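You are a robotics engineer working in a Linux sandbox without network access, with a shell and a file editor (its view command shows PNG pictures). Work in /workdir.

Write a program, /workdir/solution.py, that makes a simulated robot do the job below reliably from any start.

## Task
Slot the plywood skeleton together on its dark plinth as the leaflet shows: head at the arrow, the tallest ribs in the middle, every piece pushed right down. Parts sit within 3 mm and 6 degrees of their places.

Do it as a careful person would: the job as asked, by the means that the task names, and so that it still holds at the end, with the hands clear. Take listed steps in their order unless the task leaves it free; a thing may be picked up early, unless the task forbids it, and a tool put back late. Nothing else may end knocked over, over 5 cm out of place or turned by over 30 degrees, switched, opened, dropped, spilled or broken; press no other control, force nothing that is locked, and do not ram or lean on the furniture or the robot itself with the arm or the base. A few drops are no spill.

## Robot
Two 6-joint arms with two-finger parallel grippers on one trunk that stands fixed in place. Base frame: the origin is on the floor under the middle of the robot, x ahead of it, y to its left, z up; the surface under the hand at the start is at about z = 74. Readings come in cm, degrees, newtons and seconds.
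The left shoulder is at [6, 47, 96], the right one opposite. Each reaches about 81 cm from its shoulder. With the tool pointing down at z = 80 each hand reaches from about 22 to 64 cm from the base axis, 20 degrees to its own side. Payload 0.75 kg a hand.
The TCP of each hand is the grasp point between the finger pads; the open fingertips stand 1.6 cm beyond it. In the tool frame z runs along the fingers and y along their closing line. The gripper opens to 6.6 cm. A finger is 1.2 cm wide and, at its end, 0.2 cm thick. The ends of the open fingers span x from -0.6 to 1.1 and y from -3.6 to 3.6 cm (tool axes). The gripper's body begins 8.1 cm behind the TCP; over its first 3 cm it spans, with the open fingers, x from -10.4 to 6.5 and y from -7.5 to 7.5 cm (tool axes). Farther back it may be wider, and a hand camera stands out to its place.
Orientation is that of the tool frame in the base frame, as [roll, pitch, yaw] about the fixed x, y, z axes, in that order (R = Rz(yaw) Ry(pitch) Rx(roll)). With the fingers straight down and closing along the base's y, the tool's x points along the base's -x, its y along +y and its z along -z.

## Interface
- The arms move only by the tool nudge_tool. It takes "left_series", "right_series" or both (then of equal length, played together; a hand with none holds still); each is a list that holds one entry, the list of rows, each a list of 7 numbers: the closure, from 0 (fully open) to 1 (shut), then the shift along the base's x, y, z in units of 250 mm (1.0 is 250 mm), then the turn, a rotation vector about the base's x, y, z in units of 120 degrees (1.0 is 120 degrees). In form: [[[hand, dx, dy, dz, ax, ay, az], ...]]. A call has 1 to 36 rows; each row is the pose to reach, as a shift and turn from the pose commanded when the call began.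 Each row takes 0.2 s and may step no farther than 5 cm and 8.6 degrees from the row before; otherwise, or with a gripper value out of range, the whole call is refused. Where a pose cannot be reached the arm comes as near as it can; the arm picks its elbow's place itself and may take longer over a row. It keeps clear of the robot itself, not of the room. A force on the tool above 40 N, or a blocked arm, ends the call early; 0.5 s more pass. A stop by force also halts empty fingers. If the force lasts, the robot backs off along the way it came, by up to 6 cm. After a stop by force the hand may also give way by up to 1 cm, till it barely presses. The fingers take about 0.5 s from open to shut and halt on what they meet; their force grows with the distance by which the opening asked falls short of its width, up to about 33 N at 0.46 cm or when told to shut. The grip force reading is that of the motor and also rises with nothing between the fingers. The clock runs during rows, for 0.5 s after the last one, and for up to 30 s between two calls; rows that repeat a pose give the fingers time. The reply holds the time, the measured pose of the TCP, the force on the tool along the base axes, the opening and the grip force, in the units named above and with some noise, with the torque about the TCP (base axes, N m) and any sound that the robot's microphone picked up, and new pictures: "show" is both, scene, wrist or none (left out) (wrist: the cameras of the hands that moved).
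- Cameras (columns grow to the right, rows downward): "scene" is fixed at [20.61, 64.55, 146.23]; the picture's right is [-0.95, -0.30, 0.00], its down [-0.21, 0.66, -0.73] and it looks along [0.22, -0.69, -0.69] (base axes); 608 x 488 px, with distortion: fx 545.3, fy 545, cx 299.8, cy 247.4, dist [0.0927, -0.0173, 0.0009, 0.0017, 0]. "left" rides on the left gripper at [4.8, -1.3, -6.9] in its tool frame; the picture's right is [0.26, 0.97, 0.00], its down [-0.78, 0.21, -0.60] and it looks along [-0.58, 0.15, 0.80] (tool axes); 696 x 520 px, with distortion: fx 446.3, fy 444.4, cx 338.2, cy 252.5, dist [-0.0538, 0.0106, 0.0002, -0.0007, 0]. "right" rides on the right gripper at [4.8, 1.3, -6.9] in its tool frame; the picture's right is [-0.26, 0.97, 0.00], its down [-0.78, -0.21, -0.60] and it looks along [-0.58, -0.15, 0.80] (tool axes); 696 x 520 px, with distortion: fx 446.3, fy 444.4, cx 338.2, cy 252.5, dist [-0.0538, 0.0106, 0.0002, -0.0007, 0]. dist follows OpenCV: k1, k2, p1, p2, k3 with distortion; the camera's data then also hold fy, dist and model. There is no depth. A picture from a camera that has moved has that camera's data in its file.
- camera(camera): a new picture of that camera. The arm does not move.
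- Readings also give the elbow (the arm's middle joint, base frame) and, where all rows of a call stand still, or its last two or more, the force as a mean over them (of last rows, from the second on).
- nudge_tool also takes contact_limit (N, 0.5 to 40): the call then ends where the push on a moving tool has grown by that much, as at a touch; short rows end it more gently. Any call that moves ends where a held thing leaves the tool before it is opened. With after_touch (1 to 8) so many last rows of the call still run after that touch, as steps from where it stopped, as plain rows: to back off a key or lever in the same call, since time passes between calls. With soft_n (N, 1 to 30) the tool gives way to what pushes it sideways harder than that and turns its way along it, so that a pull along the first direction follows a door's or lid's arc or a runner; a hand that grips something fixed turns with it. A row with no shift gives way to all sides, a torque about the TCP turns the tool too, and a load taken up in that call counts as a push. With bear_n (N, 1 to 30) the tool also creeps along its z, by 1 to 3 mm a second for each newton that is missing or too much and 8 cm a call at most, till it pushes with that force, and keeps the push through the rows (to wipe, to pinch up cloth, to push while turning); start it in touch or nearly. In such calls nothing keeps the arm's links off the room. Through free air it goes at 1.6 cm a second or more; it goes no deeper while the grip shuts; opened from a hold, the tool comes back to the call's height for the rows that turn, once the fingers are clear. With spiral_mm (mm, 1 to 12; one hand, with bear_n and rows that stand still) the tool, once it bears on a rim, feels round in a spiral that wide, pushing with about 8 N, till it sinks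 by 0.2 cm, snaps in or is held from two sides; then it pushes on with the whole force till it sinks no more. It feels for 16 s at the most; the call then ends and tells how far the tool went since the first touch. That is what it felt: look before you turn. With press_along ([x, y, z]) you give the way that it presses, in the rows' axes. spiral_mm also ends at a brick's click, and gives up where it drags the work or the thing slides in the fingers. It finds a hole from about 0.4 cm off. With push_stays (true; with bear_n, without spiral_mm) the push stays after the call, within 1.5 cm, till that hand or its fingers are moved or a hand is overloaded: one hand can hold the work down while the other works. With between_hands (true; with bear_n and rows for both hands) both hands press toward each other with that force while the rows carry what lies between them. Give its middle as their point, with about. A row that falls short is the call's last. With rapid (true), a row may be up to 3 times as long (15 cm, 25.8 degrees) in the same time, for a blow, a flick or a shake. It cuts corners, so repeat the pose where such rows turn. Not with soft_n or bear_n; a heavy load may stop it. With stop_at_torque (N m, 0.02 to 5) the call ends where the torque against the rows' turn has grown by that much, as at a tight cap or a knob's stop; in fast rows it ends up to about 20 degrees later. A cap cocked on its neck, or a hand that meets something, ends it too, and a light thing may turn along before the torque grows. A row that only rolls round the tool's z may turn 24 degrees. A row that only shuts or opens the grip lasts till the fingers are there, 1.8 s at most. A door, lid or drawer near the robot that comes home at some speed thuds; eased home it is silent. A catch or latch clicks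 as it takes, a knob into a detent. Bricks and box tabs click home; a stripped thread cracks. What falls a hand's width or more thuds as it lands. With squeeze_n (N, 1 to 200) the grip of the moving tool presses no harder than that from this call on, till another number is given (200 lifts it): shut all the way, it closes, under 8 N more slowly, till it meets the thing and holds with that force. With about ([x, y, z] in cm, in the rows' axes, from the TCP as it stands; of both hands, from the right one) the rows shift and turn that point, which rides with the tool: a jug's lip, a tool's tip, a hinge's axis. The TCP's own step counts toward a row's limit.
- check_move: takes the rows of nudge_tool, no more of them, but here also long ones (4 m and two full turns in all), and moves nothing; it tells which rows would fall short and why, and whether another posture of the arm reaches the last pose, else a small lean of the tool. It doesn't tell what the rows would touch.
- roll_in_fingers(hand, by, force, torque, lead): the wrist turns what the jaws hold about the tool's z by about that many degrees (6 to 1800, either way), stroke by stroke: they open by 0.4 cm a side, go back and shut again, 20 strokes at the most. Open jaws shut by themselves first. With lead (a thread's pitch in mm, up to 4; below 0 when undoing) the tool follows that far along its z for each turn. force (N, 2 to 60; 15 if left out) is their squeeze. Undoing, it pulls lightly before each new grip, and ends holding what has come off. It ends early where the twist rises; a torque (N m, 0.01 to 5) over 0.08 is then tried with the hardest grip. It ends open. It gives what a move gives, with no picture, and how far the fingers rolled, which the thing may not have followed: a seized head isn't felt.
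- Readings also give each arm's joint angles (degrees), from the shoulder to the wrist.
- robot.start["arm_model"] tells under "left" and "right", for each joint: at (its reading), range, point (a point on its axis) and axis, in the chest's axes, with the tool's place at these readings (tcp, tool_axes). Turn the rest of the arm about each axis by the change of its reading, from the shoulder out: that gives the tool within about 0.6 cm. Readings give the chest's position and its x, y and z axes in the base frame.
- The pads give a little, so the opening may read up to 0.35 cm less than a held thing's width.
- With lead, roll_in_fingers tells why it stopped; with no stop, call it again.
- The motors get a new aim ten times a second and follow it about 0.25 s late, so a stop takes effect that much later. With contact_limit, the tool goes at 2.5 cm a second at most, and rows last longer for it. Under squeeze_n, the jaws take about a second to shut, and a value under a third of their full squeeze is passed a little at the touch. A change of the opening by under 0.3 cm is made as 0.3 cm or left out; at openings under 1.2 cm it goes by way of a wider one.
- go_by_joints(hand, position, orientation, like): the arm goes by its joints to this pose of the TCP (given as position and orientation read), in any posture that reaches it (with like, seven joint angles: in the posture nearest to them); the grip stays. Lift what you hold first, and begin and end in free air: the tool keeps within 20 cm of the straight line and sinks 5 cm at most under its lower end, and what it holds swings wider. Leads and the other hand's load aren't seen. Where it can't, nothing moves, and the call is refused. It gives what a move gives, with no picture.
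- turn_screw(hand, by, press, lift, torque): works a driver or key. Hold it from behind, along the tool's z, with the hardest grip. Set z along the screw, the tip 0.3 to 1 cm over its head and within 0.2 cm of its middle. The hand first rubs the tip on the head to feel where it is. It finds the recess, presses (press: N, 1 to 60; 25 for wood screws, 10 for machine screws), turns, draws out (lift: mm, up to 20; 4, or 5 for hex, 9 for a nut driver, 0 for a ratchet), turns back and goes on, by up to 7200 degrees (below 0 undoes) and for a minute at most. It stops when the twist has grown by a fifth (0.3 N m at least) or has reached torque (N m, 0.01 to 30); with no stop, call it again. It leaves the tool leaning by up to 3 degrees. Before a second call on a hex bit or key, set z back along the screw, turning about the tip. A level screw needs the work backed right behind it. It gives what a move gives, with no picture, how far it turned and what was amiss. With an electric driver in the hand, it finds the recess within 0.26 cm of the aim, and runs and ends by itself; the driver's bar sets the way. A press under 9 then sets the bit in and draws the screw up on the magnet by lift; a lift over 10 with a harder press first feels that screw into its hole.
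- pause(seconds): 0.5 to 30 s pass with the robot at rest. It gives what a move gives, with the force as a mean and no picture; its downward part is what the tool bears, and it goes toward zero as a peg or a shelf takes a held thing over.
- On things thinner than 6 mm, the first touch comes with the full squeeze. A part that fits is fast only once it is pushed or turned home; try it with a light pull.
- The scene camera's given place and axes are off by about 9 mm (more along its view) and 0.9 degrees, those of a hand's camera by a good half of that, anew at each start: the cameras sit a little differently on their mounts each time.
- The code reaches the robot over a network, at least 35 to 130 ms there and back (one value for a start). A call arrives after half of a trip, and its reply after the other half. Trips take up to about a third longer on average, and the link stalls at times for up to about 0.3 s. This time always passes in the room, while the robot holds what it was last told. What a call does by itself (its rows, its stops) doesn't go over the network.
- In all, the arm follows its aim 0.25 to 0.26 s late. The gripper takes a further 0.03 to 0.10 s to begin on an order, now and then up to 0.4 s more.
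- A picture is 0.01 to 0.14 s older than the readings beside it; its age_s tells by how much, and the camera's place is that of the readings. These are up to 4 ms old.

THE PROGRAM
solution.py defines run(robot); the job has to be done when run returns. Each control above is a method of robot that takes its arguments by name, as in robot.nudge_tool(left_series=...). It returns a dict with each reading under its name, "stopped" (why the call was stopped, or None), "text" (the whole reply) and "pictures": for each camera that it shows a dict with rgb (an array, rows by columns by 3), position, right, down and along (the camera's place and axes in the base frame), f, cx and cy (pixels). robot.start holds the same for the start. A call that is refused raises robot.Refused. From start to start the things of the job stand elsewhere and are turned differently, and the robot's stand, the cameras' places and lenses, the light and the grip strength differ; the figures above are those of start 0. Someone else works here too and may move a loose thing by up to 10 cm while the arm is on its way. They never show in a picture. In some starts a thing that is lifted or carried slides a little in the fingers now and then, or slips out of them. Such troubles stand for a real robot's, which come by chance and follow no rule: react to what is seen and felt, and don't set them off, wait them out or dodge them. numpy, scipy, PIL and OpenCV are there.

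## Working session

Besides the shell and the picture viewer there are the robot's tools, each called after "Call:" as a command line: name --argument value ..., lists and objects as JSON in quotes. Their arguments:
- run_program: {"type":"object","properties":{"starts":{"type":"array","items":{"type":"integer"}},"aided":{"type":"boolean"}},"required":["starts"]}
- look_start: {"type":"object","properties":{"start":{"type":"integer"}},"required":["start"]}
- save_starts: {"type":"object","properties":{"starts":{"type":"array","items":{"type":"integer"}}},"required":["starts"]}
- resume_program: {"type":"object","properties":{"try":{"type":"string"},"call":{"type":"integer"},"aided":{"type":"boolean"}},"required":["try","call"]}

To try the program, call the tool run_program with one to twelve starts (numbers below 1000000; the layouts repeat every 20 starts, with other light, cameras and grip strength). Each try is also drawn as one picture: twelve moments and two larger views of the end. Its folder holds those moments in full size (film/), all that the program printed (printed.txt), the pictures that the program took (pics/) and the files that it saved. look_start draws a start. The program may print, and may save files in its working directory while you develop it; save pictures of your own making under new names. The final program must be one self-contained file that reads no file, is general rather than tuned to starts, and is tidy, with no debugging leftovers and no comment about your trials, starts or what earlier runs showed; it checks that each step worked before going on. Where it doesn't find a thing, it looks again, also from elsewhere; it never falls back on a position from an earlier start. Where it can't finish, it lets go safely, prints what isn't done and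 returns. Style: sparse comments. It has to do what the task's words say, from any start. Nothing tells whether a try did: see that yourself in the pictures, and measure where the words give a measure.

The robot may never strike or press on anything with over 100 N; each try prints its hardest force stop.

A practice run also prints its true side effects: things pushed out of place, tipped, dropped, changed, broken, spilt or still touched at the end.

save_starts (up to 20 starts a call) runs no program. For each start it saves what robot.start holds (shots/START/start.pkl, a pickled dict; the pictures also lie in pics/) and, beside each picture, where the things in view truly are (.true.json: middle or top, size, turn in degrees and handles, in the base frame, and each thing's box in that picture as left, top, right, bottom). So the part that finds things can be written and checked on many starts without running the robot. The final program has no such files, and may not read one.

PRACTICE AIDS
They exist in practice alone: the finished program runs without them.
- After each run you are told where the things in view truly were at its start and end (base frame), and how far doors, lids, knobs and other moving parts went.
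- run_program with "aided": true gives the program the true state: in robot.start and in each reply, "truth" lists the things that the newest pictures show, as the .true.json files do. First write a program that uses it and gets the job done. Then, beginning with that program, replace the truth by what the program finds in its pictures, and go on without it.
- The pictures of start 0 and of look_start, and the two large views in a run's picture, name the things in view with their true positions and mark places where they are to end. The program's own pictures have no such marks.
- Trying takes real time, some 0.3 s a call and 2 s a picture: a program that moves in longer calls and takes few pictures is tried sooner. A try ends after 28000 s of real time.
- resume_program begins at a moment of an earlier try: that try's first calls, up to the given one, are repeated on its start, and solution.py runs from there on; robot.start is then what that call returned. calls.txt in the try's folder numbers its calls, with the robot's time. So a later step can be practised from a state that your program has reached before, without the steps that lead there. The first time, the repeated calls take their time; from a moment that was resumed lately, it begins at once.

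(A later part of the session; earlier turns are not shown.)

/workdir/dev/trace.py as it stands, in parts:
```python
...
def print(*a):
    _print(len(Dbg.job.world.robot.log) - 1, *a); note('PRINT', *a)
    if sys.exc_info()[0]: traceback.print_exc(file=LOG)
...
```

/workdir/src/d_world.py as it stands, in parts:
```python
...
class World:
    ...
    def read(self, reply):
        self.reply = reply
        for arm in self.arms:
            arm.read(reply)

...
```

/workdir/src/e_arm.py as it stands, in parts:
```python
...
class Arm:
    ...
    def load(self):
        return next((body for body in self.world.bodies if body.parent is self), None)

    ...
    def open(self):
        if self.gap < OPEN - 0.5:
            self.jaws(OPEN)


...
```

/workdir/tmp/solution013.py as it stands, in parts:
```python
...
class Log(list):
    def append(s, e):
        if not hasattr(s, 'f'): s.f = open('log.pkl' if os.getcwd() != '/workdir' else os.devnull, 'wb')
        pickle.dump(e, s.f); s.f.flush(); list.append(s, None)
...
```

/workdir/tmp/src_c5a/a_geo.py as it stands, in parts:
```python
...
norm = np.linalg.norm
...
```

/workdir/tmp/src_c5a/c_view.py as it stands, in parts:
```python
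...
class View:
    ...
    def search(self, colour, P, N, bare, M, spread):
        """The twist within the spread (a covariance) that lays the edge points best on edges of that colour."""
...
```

```bash
cd /workdir; cat > tmp/g1.py <<'EOF'
import pickle,glob,numpy as np
np.set_printoptions(precision=2,suppress=True,linewidth=190)
G=[]
for f in sorted(glob.glob('tmp/gl/*.pkl')):
    for e in pickle.load(open(f,'rb')): e['run']=f[-11:-4];G.append(e)
M=[e for e in G if 'path' in e]
for e in M:
    e['err']=e['q1']-e['path'][-1];e['lagxyz']=e['J']@e['err']*10;e['kind']='/'.join(n for n in e['by'] if n not in('follow','move','<lambda>','_'))[:40]
if __name__=='__main__':
  from collections import defaultdict
  K=defaultdict(list)
  for e in M: K['/'.join(e['kind'].split('/')[:2])+('' if e['free'] else ' nf')].append(e)
  for k,v in K.items():
    L=np.array([e['lagxyz'] for e in v]);E=np.array([e['err'] for e in v])
    rad=np.array([-np.cross([0,0,1],e['J'][:,0])/np.linalg.norm(e['J'][:,0]) for e in v]);tan=np.cross([0,0,1],rad)
    R=np.c_[(L*rad).sum(1),(L*tan).sum(1),L[:,2]]
    print('%-32s'%k,len(v),'mean r,t,z',np.median(R,0),'mad',1.48*np.median(abs(R-np.median(R,0)),0),'q med',np.median(E,0),'mad',1.48*np.median(abs(E-np.median(E,0)),0))
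EOF
python tmp/g1.py
```

```text
travel/park                      177 mean r,t,z [ 0.25  0.42 -0.31] mad [1.72 1.26 1.58] q med [ 0.16 -0.15  0.19 -0.13 -0.03  0.2 ] mad [0.23 0.39 0.51 0.37 0.58 0.39]
travel/look_from                 337 mean r,t,z [ 0.05 -0.04 -0.24] mad [1.02 1.27 1.14] q med [-0.02 -0.01  0.02  0.03 -0.04 -0.02] mad [0.28 0.29 0.38 0.31 0.44 0.4 ]
travel/pick                      210 mean r,t,z [ 0.02 -0.22 -0.15] mad [1.19 1.39 1.24] q med [-0.01  0.04 -0.06  0.01 -0.06 -0.04] mad [0.2  0.23 0.39 0.37 0.42 0.42]
pick/build                       210 mean r,t,z [-0.08  0.04 -0.29] mad [1.14 0.72 1.1 ] q med [-0.    0.02  0.03  0.01 -0.01 -0.03] mad [0.08 0.18 0.25 0.23 0.26 0.31]
settle/pick                      74 mean r,t,z [-0.04  0.05 -0.33] mad [0.92 0.74 0.92] q med [ 0.    0.06 -0.06  0.03  0.02 -0.01] mad [0.09 0.11 0.21 0.18 0.22 0.23]
travel/arrive                    105 mean r,t,z [-0.24 -0.27  0.33] mad [1.49 1.61 1.85] q med [ 0.03 -0.13  0.14 -0.08  0.04 -0.06] mad [0.18 0.2  0.46 0.34 0.5  0.37]
travel/watch                     130 mean r,t,z [-0.08 -0.8  -0.9 ] mad [1.63 1.65 2.14] q med [-0.08  0.17 -0.23  0.16  0.26 -0.09] mad [0.24 0.4  0.51 0.54 0.61 0.44]
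hover/run                        129 mean r,t,z [0.06 0.04 0.33] mad [0.76 0.85 1.31] q med [-0.    0.   -0.03  0.02  0.06 -0.  ] mad [0.1  0.16 0.32 0.24 0.26 0.26]
glide/into_mortise nf            71 mean r,t,z [-0.32  1.23  2.64] mad [2.95 1.75 1.85] q med [ 0.09 -0.15 -0.18  0.12  0.06  0.02] mad [0.14 0.17 0.23 0.28 0.32 0.31]
let_go/run nf                    77 mean r,t,z [-0.16  0.47  2.9 ] mad [1.29 0.58 0.35] q med [ 0.03 -0.19 -0.17  0.04  0.17  0.07] mad [0.07 0.12 0.19 0.26 0.26 0.33]
let_go/run                       103 mean r,t,z [-0.09  0.03  0.03] mad [0.72 0.64 1.44] q med [ 0.    0.02 -0.   -0.02 -0.01  0.03] mad [0.03 0.21 0.34 0.18 0.3  0.21]
run/build nf                     26 mean r,t,z [-0.19  0.12 -0.7 ] mad [0.7  0.73 1.19] q med [-0.    0.13 -0.14  0.04  0.09 -0.06] mad [0.03 0.32 0.6  0.17 0.44 0.3 ]
settle/settle                    296 mean r,t,z [ 0.04  0.06 -0.07] mad [0.86 0.6  1.25] q med [ 0.    0.02 -0.02 -0.    0.01  0.02] mad [0.05 0.1  0.24 0.16 0.21 0.22]
into_slot/run nf                 269 mean r,t,z [0.15 0.13 0.28] mad [0.74 0.66 1.23] q med [ 0.01  0.01 -0.13  0.02  0.08 -0.  ] mad [0.06 0.17 0.29 0.2  0.24 0.23]
settle/settle nf                 167 mean r,t,z [-0.    0.15 -0.24] mad [0.74 0.64 1.22] q med [ 0.01  0.05 -0.09 -0.02  0.05  0.01] mad [0.07 0.14 0.26 0.15 0.25 0.21]
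```

```bash
cd /workdir; cat > tmp/g2.py <<'EOF'
__name__='x';exec(open('tmp/g1.py').read())
def rtz(e):
    rad=-np.cross([0,0,1],e['J'][:,0])/np.linalg.norm(e['J'][:,0]);tan=np.cross([0,0,1],rad);L=e['lagxyz'];return np.array([L@rad,L@tan,L[2]])
S=[e for e in M if e['kind'].startswith(('into_slot','settle/settle','hover'))]
for lo,hi in ((0,48),(48,52),(52,55),(55,57),(57,58.5),(58.5,62)):
    for k in ('into_slot','settle/settle'):
        v=np.array([rtz(e) for e in S if lo<e['stretch']<=hi and e['kind'].startswith(k)])
        if len(v): print(lo,hi,k,len(v),'mean',v.mean(0),'sd',v.std(0),'90%',np.percentile(abs(v),90,axis=0))
# sequence for start 20
for e in M:
    if e['run']=='start20' and 573<=e['n']<=624 and e['side']=='left':
        d=e['path'][-1]-e['q0'];print(e['n'],e['kind'][:9],len(e['aims']),'d',d[:5],'aim-goal',(e['aims'][-1]-e['path'][-1])[:5],'err',e['err'][:5],rtz(e))
print(e['J'],e['fr'])
EOF
python tmp/g2.py
```

```text
0 48 into_slot 53 mean [-0.06  0.18  0.24] sd [0.78 0.62 0.96] 90% [1.23 1.26 1.41]
0 48 settle/settle 70 mean [-0.03  0.15  0.06] sd [0.92 0.59 0.92] 90% [1.41 0.97 1.6 ]
48 52 into_slot 49 mean [0.21 0.42 0.16] sd [0.84 0.67 1.31] 90% [1.19 1.19 1.31]
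48 52 settle/settle 86 mean [0.14 0.07 0.04] sd [0.83 0.59 1.08] 90% [1.35 0.93 1.85]
52 55 into_slot 94 mean [0.32 0.19 0.86] sd [0.93 0.68 2.1 ] 90% [1.27 1.08 2.72]
52 55 settle/settle 143 mean [ 0.08  0.15 -0.09] sd [0.76 0.66 1.31] 90% [1.19 1.11 2.08]
55 57 into_slot 49 mean [0.35 0.23 0.77] sd [1.21 0.91 2.32] 90% [1.79 1.4  3.09]
55 57 settle/settle 117 mean [-0.04  0.04 -0.21] sd [0.86 0.67 1.51] 90% [1.33 1.14 2.58]
57 58.5 into_slot 17 mean [-0.23  0.16  1.67] sd [1.41 0.68 1.63] 90% [2.08 1.21 2.92]
57 58.5 settle/settle 27 mean [ 0.33 -0.13 -0.21] sd [1.   0.4  2.19] 90% [1.61 0.72 3.67]
58.5 62 into_slot 7 mean [-2.08  0.24 -0.72] sd [2.74 0.34 5.74] 90% [6.06 0.59 8.94]
58.5 62 settle/settle 20 mean [-1.11  0.1  -1.44] sd [2.69 0.96 5.49] 90% [4.18 1.51 8.05]
573 hover/run 3 d [-0.22  1.15 -0.04  0.46 -0.54] aim-goal [-0.3  -0.46 -0.64  0.4   0.4 ] err [ 0.1   0.26 -0.13 -0.35  0.45] [ 1.6  -0.18 -1.99]
576 settle/se 1 d [-0.07 -0.34  0.39  0.19 -0.7 ] aim-goal [-0.35 -2.92 -0.33  0.58  0.17] err [ 0.05  0.24 -0.23 -0.07 -0.05] [-0.86  0.14 -1.08]
577 settle/se 1 d [-0.04 -0.24  0.23  0.07  0.05] aim-goal [-0.31 -3.14 -0.21  0.6   0.58] err [ 0.04 -0.36  0.23  0.09 -0.03] [0.35 0.75 2.31]
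578 settle/se 1 d [-0.04  0.36 -0.23 -0.09  0.04] aim-goal [-0.31 -0.59 -0.91  0.52  0.4 ] err [-0.02 -0.03 -0.03  0.08  0.06] [-0.01  0.11  0.51]
579 into_slot 4 d [ 0.02  0.61  1.11 -0.01 -1.69] aim-goal [-0.31 -0.58 -0.29  0.51  0.19] err [-0.08  0.04 -0.21  0.1  -0.13] [-1.44 -0.46  0.79]
581 settle/se 1 d [ 0.07  0.29 -0.22 -0.1   0.38] aim-goal [-0.25 -0.58 -0.88  0.45  0.61] err [-0.06  0.06 -0.01  0.03 -0.09] [-0.28 -0.44 -0.53]
583 into_slot 6 d [ 0.11  0.38  0.91  0.03 -0.9 ] aim-goal [-0.25 -0.58 -0.29  0.51  0.19] err [-0.14 -0.06 -0.26  0.14 -0.05] [-1.64 -0.93  2.05]
585 into_slot 4 d [ 0.24  0.33  0.27 -0.56 -0.09] aim-goal [-0.25 -0.58 -0.29  0.45  0.19] err [-0.25 -0.09 -0.1   0.03 -0.19] [-1.41 -2.36  1.45]
588 run/build 5 d [-0.   -1.   -1.64 -0.11  2.62] aim-goal [-0.31 -2.96 -0.88  0.45  0.61] err [-0.07  0.12  0.27  0.04 -0.22] [ 0.68 -0.55 -2.6 ]
592 hover/run 5 d [ 2.46  4.13 -7.99 -6.02  8.28] aim-goal [-0.25 -0.6  -0.88  0.45  0.61] err [-0.23  0.1  -0.13  0.27 -0.12] [-0.87 -1.3  -0.38]
595 settle/se 1 d [ 0.23  0.02 -0.14 -0.25  0.23] aim-goal [-0.03 -1.87 -0.8   0.27  0.69] err [ 0.06 -0.06  0.04 -0.11 -0.05] [-0.12  0.2   0.33]
596 into_slot 4 d [-0.06  0.49  1.25  0.12 -1.67] aim-goal [-0.35 -0.66 -0.26  0.51  0.24] err [-0.03  0.17 -0.55  0.1   0.27] [-1.17  0.13  1.21]
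598 settle/se 1 d [ 0.11  0.22 -0.32 -0.58  0.62] aim-goal [-0.06 -0.67 -0.82  0.32  0.71] err [-0.1   0.25 -0.41  0.29  0.4 ] [ 0.16  0.09 -0.32]
600 into_slot 6 d [ 0.1   0.1   1.45 -0.44 -1.81] aim-goal [-0.06 -0.67 -0.26  0.32  0.24] err [-0.09  0.15 -0.62  0.12  0.19] [-1.8  -0.41  1.66]
602 into_slot 4 d [ 0.29 -0.05  1.   -0.66 -0.52] aim-goal [-0.06 -3.08 -0.26  0.32  0.24] err [-0.13 -0.06 -0.38  0.15  0.18] [-1.19 -0.7   2.48]
605 run/build 5 d [-0.   -0.7  -1.87 -0.    2.57] aim-goal [-0.21 -3.08 -0.82  0.42  0.71] err [-0.03 -0.14  0.4   0.09 -0.32] [ 0.29  0.04 -0.72]
606 hover/run 4 d [ 1.37  3.27 -6.44 -3.81  6.4 ] aim-goal [-0.06 -0.68 -0.82  0.32  0.71] err [-0.07 -0.2   0.38  0.16 -0.3 ] [ 0.09 -0.03 -0.07]
609 settle/se 1 d [ 0.13  0.48 -1.    0.15  0.11] aim-goal [-0.03 -0.57 -1.01  0.45  0.87] err [ 0.04  0.27 -0.45 -0.11  0.63] [ 1.   0.  -0.2]
610 settle/se 1 d [-0.04 -0.27  0.45  0.11 -0.62] aim-goal [-0.19 -3.12 -0.28  0.51  0.17] err [ 0.05  0.31 -0.46  0.12  0.4 ] [ 0.22  0.97 -0.65]
611 settle/se 1 d [-0.05 -0.31  0.46 -0.12 -0.4 ] aim-goal [-0.34 -3.29 -0.01  0.24 -0.07] err [ 0.    0.25 -0.48  0.13  0.34] [-0.2   0.49 -0.06]
612 into_slot 4 d [ 0.    0.03  2.04 -0.13 -2.18] aim-goal [-0.19 -2.08  0.18  0.19 -0.2 ] err [-0.01 -0.12 -0.55  0.14  0.03] [-2.35  0.52  3.8 ]
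614 settle/se 2 d [-0.18 -1.17  3.13  0.84 -2.15] aim-goal [-0.34 -3.38  0.18  0.44 -0.2 ] err [ 0.03 -0.31  0.29 -0.3  -0.54] [-1.36 -0.76  1.5 ]
615 settle/se 1 d [-0.03  0.3  -0.28  0.31  0.54] aim-goal [-0.19 -0.77 -0.7   0.44  0.51] err [-0.04  0.13 -0.31  0.09  0.07] [-0.81 -0.07  0.26]
616 settle/se 1 d [ 0.04 -0.13  0.31 -0.08 -0.07] aim-goal [-0.19 -3.38  0.18  0.19 -0.2 ] err [-0.06  0.41 -0.65 -0.06  0.12] [-1.56 -0.8  -0.74]
618 into_slot 6 d [ 0.05 -0.07  1.75  0.04 -1.42] aim-goal [-0.05 -3.37  0.18  0.32 -0.2 ] err [-0.07 -0.5  -0.15  0.06 -0.23] [-2.53 -0.39  5.63]
620 into_slot 5 d [ 0.16  1.72 -1.82 -0.77  1.42] aim-goal [-0.05 -0.77 -0.7   0.19  0.51] err [-0.09 -0.34  0.16  0.21 -0.12] [-0.42 -0.1   2.42]
622 into_slot 4 d [ 0.2   0.67 -0.41 -0.23  0.03] aim-goal [-0.05 -0.78 -0.7   0.19  0.15] err [ 0.09 -0.08 -0.16 -0.25 -0.14] [-1.45 -0.03  1.66]
624 into_slot 3 d [-0.04  0.56 -0.39  0.23  0.2 ] aim-goal [-0.19 -0.78 -0.7   0.44  0.51] err [-0.02 -0.1  -0.22  0.18  0.27] [-0.14  0.53  2.11]
[[-0.24  0.1  -0.36 -0.17 -0.33 -0.  ]
 [ 0.42  0.06 -0.2   0.33 -0.18  0.01]
 [ 0.   -0.49 -0.55  0.01 -0.03  0.  ]] (array([ 0.  , -0.75, -0.3 , -0.  , -0.  ,  0.  ]), array([0.14, 0.87, 0.5 , 0.18, 0.22, 0.18]))
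```

```bash
cd /workdir; cat > tmp/g3.py <<'EOF'
__name__='x';exec(open('tmp/g1.py').read())
def rtz(e):
    rad=-np.cross([0,0,1],e['J'][:,0])/np.linalg.norm(e['J'][:,0]);tan=np.cross([0,0,1],rad);L=e['lagxyz'];return np.array([L@rad,L@tan,L[2]])
X=[];Y=[];seq=[];Q=[];QX=[]
for e in M:
    if e['kind'].startswith('hover'): seq=[]
    if e['kind'].startswith(('into_slot','settle/settle')) and not e['free'] and e['stretch']<58.5:
        dz=(e['J']@(e['path'][-1]-e['q0']))[2]
        if e['kind'].startswith('into_slot') and seq and rtz(e)[2]<5:
            down=[s for s in seq if s['kind'].startswith('into_slot')]
            X.append([rtz(down[-1]),np.mean([rtz(s) for s in seq],0),np.mean([rtz(s) for s in down],0)]);Y.append(rtz(e))
            Q.append(e['err']);QX.append(np.mean([s['err'] for s in seq],0))
        seq.append(e)
X=np.array(X);Y=np.array(Y);print(len(Y),Y.std(0))
for k in range(3):
  for j in range(3):
    a=(X[:,k,j]@Y[:,j])/(X[:,k,j]@X[:,k,j]);print(k,j,'gain %.2f'%a,'rms %.2f -> %.2f'%(np.sqrt(np.mean(Y[:,j]**2)),np.sqrt(np.mean((Y[:,j]-a*X[:,k,j])**2))))
Q=np.array(Q);QX=np.array(QX);a=(Q*QX).sum(0)/(QX**2).sum(0);print(a,Q.std(0),(Q-a*QX).std(0))
# residual against own step and direction, small moves
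S=[e for e in M if e['kind'].startswith(('into_slot','settle/settle','hover')) and e['stretch']<58.5 and abs(rtz(e)[2])<5]
D=np.array([e['path'][-1]-e['q0'] for e in S]);E=np.array([e['err'] for e in S])
for j in range(6):
    print(j,' '.join('%s:%d %.2f/%.2f'%(hi,m.sum(),np.mean((E[:,j]*np.sign(D[:,j]))[m]),np.std((E[:,j]*np.sign(D[:,j]))[m])) for lo,hi in ((0,.045),(.045,.1),(.1,.2),(.2,.4),(.4,.8),(.8,1.6),(1.6,20)) if (m:=(abs(D[:,j])>lo)&(abs(D[:,j])<=hi)).sum()>3))
print(np.corrcoef(E.T))
EOF
python tmp/g3.py
```

```text
183 [0.73 0.65 1.16]
0 0 gain 0.40 rms 0.73 -> 0.66
0 1 gain 0.46 rms 0.69 -> 0.63
0 2 gain 0.55 rms 1.23 -> 0.97
1 0 gain 0.62 rms 0.73 -> 0.66
1 1 gain 0.78 rms 0.69 -> 0.60
1 2 gain 0.75 rms 1.23 -> 1.07
2 0 gain 0.49 rms 0.73 -> 0.63
2 1 gain 0.49 rms 0.69 -> 0.64
2 2 gain 0.60 rms 1.23 -> 0.94
[0.77 0.81 0.77 0.74 0.66 0.69] [0.08 0.17 0.29 0.19 0.29 0.25] [0.07 0.15 0.26 0.17 0.27 0.22]
0 0.045:359 -0.02/0.04 0.1:228 0.00/0.08 0.2:183 -0.03/0.09 0.4:89 -0.04/0.13 0.8:37 -0.01/0.10 1.6:11 -0.03/0.10 20:14 -0.04/0.15
1 0.045:140 -0.02/0.07 0.1:116 -0.03/0.10 0.2:175 -0.02/0.14 0.4:142 -0.05/0.18 0.8:162 0.02/0.19 1.6:154 -0.03/0.18 20:32 0.01/0.16
2 0.045:69 -0.02/0.14 0.1:75 0.16/0.22 0.2:120 0.03/0.21 0.4:178 -0.03/0.24 0.8:201 -0.11/0.31 1.6:173 -0.11/0.34 20:105 -0.15/0.37
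3 0.045:115 -0.02/0.11 0.1:142 0.02/0.14 0.2:220 -0.00/0.17 0.4:189 -0.01/0.19 0.8:145 -0.04/0.23 1.6:71 -0.10/0.26 20:39 -0.14/0.29
4 0.045:75 -0.01/0.19 0.1:73 0.09/0.21 0.2:123 0.05/0.22 0.4:169 0.01/0.24 0.8:111 -0.08/0.25 1.6:125 -0.10/0.28 20:245 -0.07/0.30
5 0.045:97 -0.00/0.15 0.1:107 -0.00/0.16 0.2:175 0.06/0.23 0.4:199 -0.00/0.23 0.8:173 -0.07/0.30 1.6:115 -0.13/0.28 20:55 -0.09/0.31
[[ 1.   -0.01 -0.01 -0.45  0.04  0.43]
 [-0.01  1.   -0.61 -0.04  0.51  0.06]
 [-0.01 -0.61  1.    0.01 -0.76 -0.06]
 [-0.45 -0.04  0.01  1.   -0.05 -0.64]
 [ 0.04  0.51 -0.76 -0.05  1.    0.05]
 [ 0.43  0.06 -0.06 -0.64  0.05  1.  ]]
```

```bash
cd /workdir; cat > dev/blocks.py <<'EOF'
import re,sys,glob
import numpy as np
ok=[];n=0
for f in sorted(glob.glob('runs/%s*/trace.txt'%sys.argv[1])):
    L=open(f).read().split('\n');name='';att=[]
    ev=[]
    for l in L:
        m=re.match(r'(\d+) \d+s +(.*)',l)
        if not m: continue
        t=m.group(2)
        if t.startswith('PICK'): name=t[5:];ev=[];blocked=False
        if t.startswith('PUT'): slot='plinth' in t and 'legs' not in name;ev=[];n+=slot
        v=re.search(r'(?:->|err) (\S+) (\S+) (\S+) \|(\S+) (\S+) (\S+)',t)
        if v and slot and t[:2] in('mv','se'):
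            e=[float(x) for x in v.groups()];ev.append((int(m.group(1)),t[:3],e))
            if t[:2]=='mv' and len(ev)>3 and e[2]>22 and ev[-2][2][2]<16 and ev[-2][1]=='see':
                print(f.split('/')[1][4:],name[:24],' ; '.join('%d %s %.1f %.1f %.0f'%(k,s[:1],*x[:3]) for k,s,x in ev[-7:-1] if x[2]<23))
print(n)
EOF
python dev/blocks.py 023; python dev/blocks.py 013
```

```text
start16 shortest rib L w0.6(1.5, 440 m -1.1 0.7 16 ; 441 s -1.1 -0.3 17 ; 442 m -1.1 0.1 16 ; 443 m -0.2 0.5 16 ; 444 m 0.4 -0.7 10 ; 445 s 0.2 0.9 11
start17 tall rib R w1.4(0.0,9.1) 234 s 1.5 -0.5 17 ; 235 m 0.7 -0.9 15 ; 236 m -0.7 0.1 15 ; 237 m 0.3 -0.9 15 ; 238 m 1.1 2.8 9 ; 239 s 0.2 -2.3 10
start19 short rib L w1.4(0.0,7.3 285 m 0.4 -2.1 18 ; 286 s 0.1 -1.8 19 ; 287 m -0.1 -0.3 16 ; 288 m 0.8 -5.7 10 ; 289 s -0.0 -2.2 10
start20 tall rib R w1.4(0.0,9.1) 217 s -0.3 1.6 18 ; 218 m 0.2 1.4 16 ; 219 m -0.5 1.6 15 ; 220 m -0.7 0.2 15 ; 221 m 0.5 4.9 9 ; 222 s 0.1 2.9 10
start20 tall rib R w1.4(0.0,9.1) 233 s 0.3 0.9 18 ; 234 m -0.2 2.4 17 ; 235 m -0.2 2.2 17 ; 236 m -0.3 2.0 17 ; 237 m 1.4 5.0 9 ; 238 s 0.3 3.3 9
start20 short rib R w1.4(0.0,7.3 304 m 0.2 1.3 17 ; 305 s 0.0 1.3 17 ; 306 m 0.1 0.6 16 ; 307 m 1.4 4.4 9 ; 308 s 0.2 2.3 10
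start20 short rib R w1.4(0.0,7.3 322 m 0.5 1.3 16 ; 323 s 0.1 2.6 17 ; 324 m 0.5 0.3 15 ; 325 m 0.9 4.0 10 ; 326 s 0.1 5.9 11
start20 skull half L w0.6(-1.3,2 580 s 0.2 1.0 18 ; 581 m -0.2 0.5 16 ; 583 m 0.2 1.9 10 ; 584 s 0.8 1.8 11 ; 585 m -1.1 2.5 7 ; 586 s -0.2 1.9 11
start20 skull half L w0.6(-1.3,2 597 s 1.7 0.5 17 ; 598 m -0.0 -0.1 16 ; 600 m 0.7 1.8 9 ; 601 s 1.2 2.3 10 ; 602 m 0.1 1.4 8 ; 603 s 2.9 2.3 11
start21 short rib R w1.4(0.0,7.3 260 m 2.0 1.3 18 ; 261 s 1.8 0.0 18 ; 262 m -0.4 -0.6 15 ; 263 m -0.3 -0.2 15 ; 264 m 2.6 3.0 9 ; 265 s 0.4 2.3 10
start21 neck crosspiece R w5.0(0 497 m 0.7 1.6 10 ; 498 s 0.1 2.6 10 ; 499 m -0.0 2.2 9 ; 500 s 0.1 2.5 10 ; 501 m -0.3 2.1 5 ; 502 s 0.1 3.4 10
start23 short rib R w1.4(0.0,7.3 309 s 0.2 3.0 19 ; 310 m 0.7 3.2 18 ; 311 m -0.0 2.5 16 ; 312 m 0.2 2.4 19 ; 313 m 0.8 6.4 10 ; 314 s 0.3 4.6 10
start23 short rib R w1.4(0.0,7.3 328 m 0.6 3.3 21 ; 329 s 0.2 4.2 21 ; 330 m 0.1 1.2 17 ; 331 m 0.1 0.7 17 ; 332 m 0.9 4.9 10 ; 333 s 0.4 3.4 12
start23 skull half L w0.6(-1.3,2 557 m 0.4 1.0 18 ; 558 s 0.4 0.2 17 ; 560 m 1.0 1.7 8 ; 561 s -0.2 0.4 11
93
start11 tall rib Re(0,9)t15 c0.5 293 s 0.2 1.6 16 ; 294 s 0.1 1.6 16 ; 295 m -0.4 0.4 15 ; 296 m 1.5 5.7 9 ; 297 s -0.7 3.5 10 ; 298 s -1.0 3.1 11
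start12 tail bone Rf(0,3)t0 c0.2 357 m 0.8 1.2 9 ; 358 s -0.1 -0.9 8 ; 359 m 0.1 -0.2 8 ; 360 s -0.3 -1.4 6 ; 361 m -0.1 -0.0 6 ; 362 s -0.2 -0.7 8
start12 skull half Lf(-1,2)t5 c0 668 m 0.1 -0.8 14 ; 669 m 0.1 -0.4 15 ; 670 m 1.4 -0.7 12 ; 671 s 0.2 -0.3 12 ; 672 m 1.1 -1.1 11 ; 673 s 0.1 -0.1 12
start13 tallest rib Le(0,11)t20  141 m 0.8 0.8 14 ; 142 m 1.0 0.0 14 ; 143 m 0.3 0.1 14 ; 144 m 2.8 -7.4 9 ; 145 s 0.8 -3.3 9 ; 146 s 0.5 -2.7 10
start13 tall rib Re(0,9)t35 c0.9 254 m 0.6 1.0 14 ; 255 m 0.1 1.2 14 ; 256 m 0.4 2.0 15 ; 257 m 1.6 7.0 9 ; 258 s 0.3 4.4 10 ; 259 s 0.4 4.6 10
start3 shortest rib Lf(2,4)t25  351 s 0.0 1.9 20 ; 352 m 0.7 -0.8 18 ; 353 m -0.5 1.3 15 ; 354 m -0.0 0.3 16 ; 355 m 0.6 -1.6 10 ; 356 s 1.0 -0.6 12
start3 shortest rib Lf(2,4)t25  365 s -0.2 2.5 16 ; 366 m -0.8 -0.0 18 ; 367 m -0.4 -1.1 18 ; 368 m 0.3 0.2 17 ; 369 m -0.0 1.5 1 ; 370 s -0.2 -5.1 8
start3 shortest rib Lf(2,4)t25  380 m -0.2 -0.1 18 ; 381 s 0.1 4.1 14 ; 382 m -0.2 1.5 17 ; 383 m 0.6 2.5 3 ; 384 s 0.2 -4.0 10
start3 shortest rib Lf(2,4)t25  391 m 0.8 1.1 18 ; 392 s 0.3 2.2 16 ; 393 m -0.2 -1.3 16 ; 394 m 0.8 -3.7 9 ; 395 s 0.2 -2.6 10
start3 shortest rib Lf(2,4)t30  436 s 0.8 0.8 16 ; 437 m 0.7 -0.6 15 ; 438 m 0.6 -0.4 15 ; 439 m 0.7 -0.6 15 ; 440 m -0.0 -2.5 6 ; 441 s -0.7 0.7 8
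start3 shortest rib Lf(2,4)t30  451 m 1.2 -0.4 17 ; 452 s 0.5 0.1 17 ; 453 m 0.1 -0.6 16 ; 454 m 1.7 -2.9 10 ; 455 s -0.0 -2.0 11
start3 tail bone Lf(0,3)t40 c3. 545 m 1.1 -0.3 12 ; 546 s 1.6 0.6 12 ; 547 m 2.0 -0.5 12 ; 548 s 1.5 -0.6 12 ; 549 m 1.7 -1.4 12 ; 550 s 0.8 -0.8 12
start3 skull half Lf(-1,2)t0 c0 652 m 1.0 1.3 10 ; 653 s -0.3 0.4 9 ; 654 m 1.0 0.6 9 ; 655 s -0.3 0.4 9 ; 656 m 1.8 2.4 8 ; 657 s -1.0 2.7 7
start3 skull half Lf(-1,2)t0 c0 669 s 2.9 -5.3 20 ; 670 m 0.3 -2.7 16 ; 671 m -0.8 -1.5 18 ; 672 m -0.0 0.2 17 ; 673 m 0.5 -0.5 12 ; 674 s 4.8 -0.5 14
start3 skull half Lf(-1,2)t0 c0 679 m -1.7 -0.4 16 ; 680 s -1.3 -0.7 16 ; 681 m -0.7 -2.8 15 ; 682 m 0.3 -2.6 15 ; 683 m -1.0 -2.5 11 ; 684 s -0.2 -1.4 14
start3 skull half Lf(-1,2)t0 c0 699 m -1.5 -0.0 9 ; 700 s -1.5 -0.1 8 ; 701 m -1.2 0.2 8 ; 702 s -1.3 -0.3 8 ; 703 m -1.0 0.5 8 ; 704 s -1.5 0.0 8
start3 skull half Lf(-1,2)t0 c0 714 m 0.9 0.1 16 ; 715 m 0.2 -0.1 16 ; 716 m 0.0 0.6 12 ; 717 s 2.9 0.2 14 ; 718 m 0.5 1.3 10 ; 719 s 3.7 -0.2 12
start3 skull half Lf(-1,2)t0 c0 728 m -1.0 -3.2 16 ; 729 m 0.8 -1.4 17 ; 730 m 1.7 -2.3 13 ; 731 s 1.5 -1.8 14 ; 732 m 0.9 -2.2 12 ; 733 s 2.5 -2.2 14
start3 skull half Lf(-1,2)t0 c0 742 m 1.3 2.0 12 ; 743 s 3.0 -1.0 12 ; 744 m 3.4 0.7 12 ; 745 s 3.0 -0.9 11 ; 746 m 0.7 -1.2 8 ; 747 s 3.4 -0.7 11
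start3 skull half Lf(-1,2)t0 c0 753 m -0.1 1.0 17 ; 754 s -1.2 0.1 14 ; 755 m 0.3 0.6 18 ; 756 m 0.2 0.5 16 ; 757 m -0.2 -0.1 10 ; 758 s 1.8 -0.7 12
start6 tallest rib Le(0,11)t40  193 m -0.4 0.2 14 ; 194 m 0.1 -2.7 19 ; 195 m 0.5 -2.1 17 ; 196 m 1.2 -6.4 10 ; 197 s -1.1 0.1 10 ; 198 s -0.3 -2.1 10
70
```

```bash
cd /workdir; ls; wc -l src/*.py; cat dev/mk.sh
```

```text
__pycache__
dev
pics
runs
shots
solution.py
src
start0
tmp
   95 src/a_geo.py
  192 src/b_shapes.py
  169 src/c_view.py
  197 src/d_world.py
  227 src/e_arm.py
  242 src/f_find.py
  203 src/g_room.py
  155 src/h_plan.py
  198 src/i_job.py
  158 src/j_job.py
 1836 total
#!/bin/sh
cd /workdir; cat src/[a-y]_*.py dev/rec.py dev/dump.py dev/trace.py > solution.py; for x in "$@"; do echo "$x" >> solution.py; done; python -m py_compile solution.py
```

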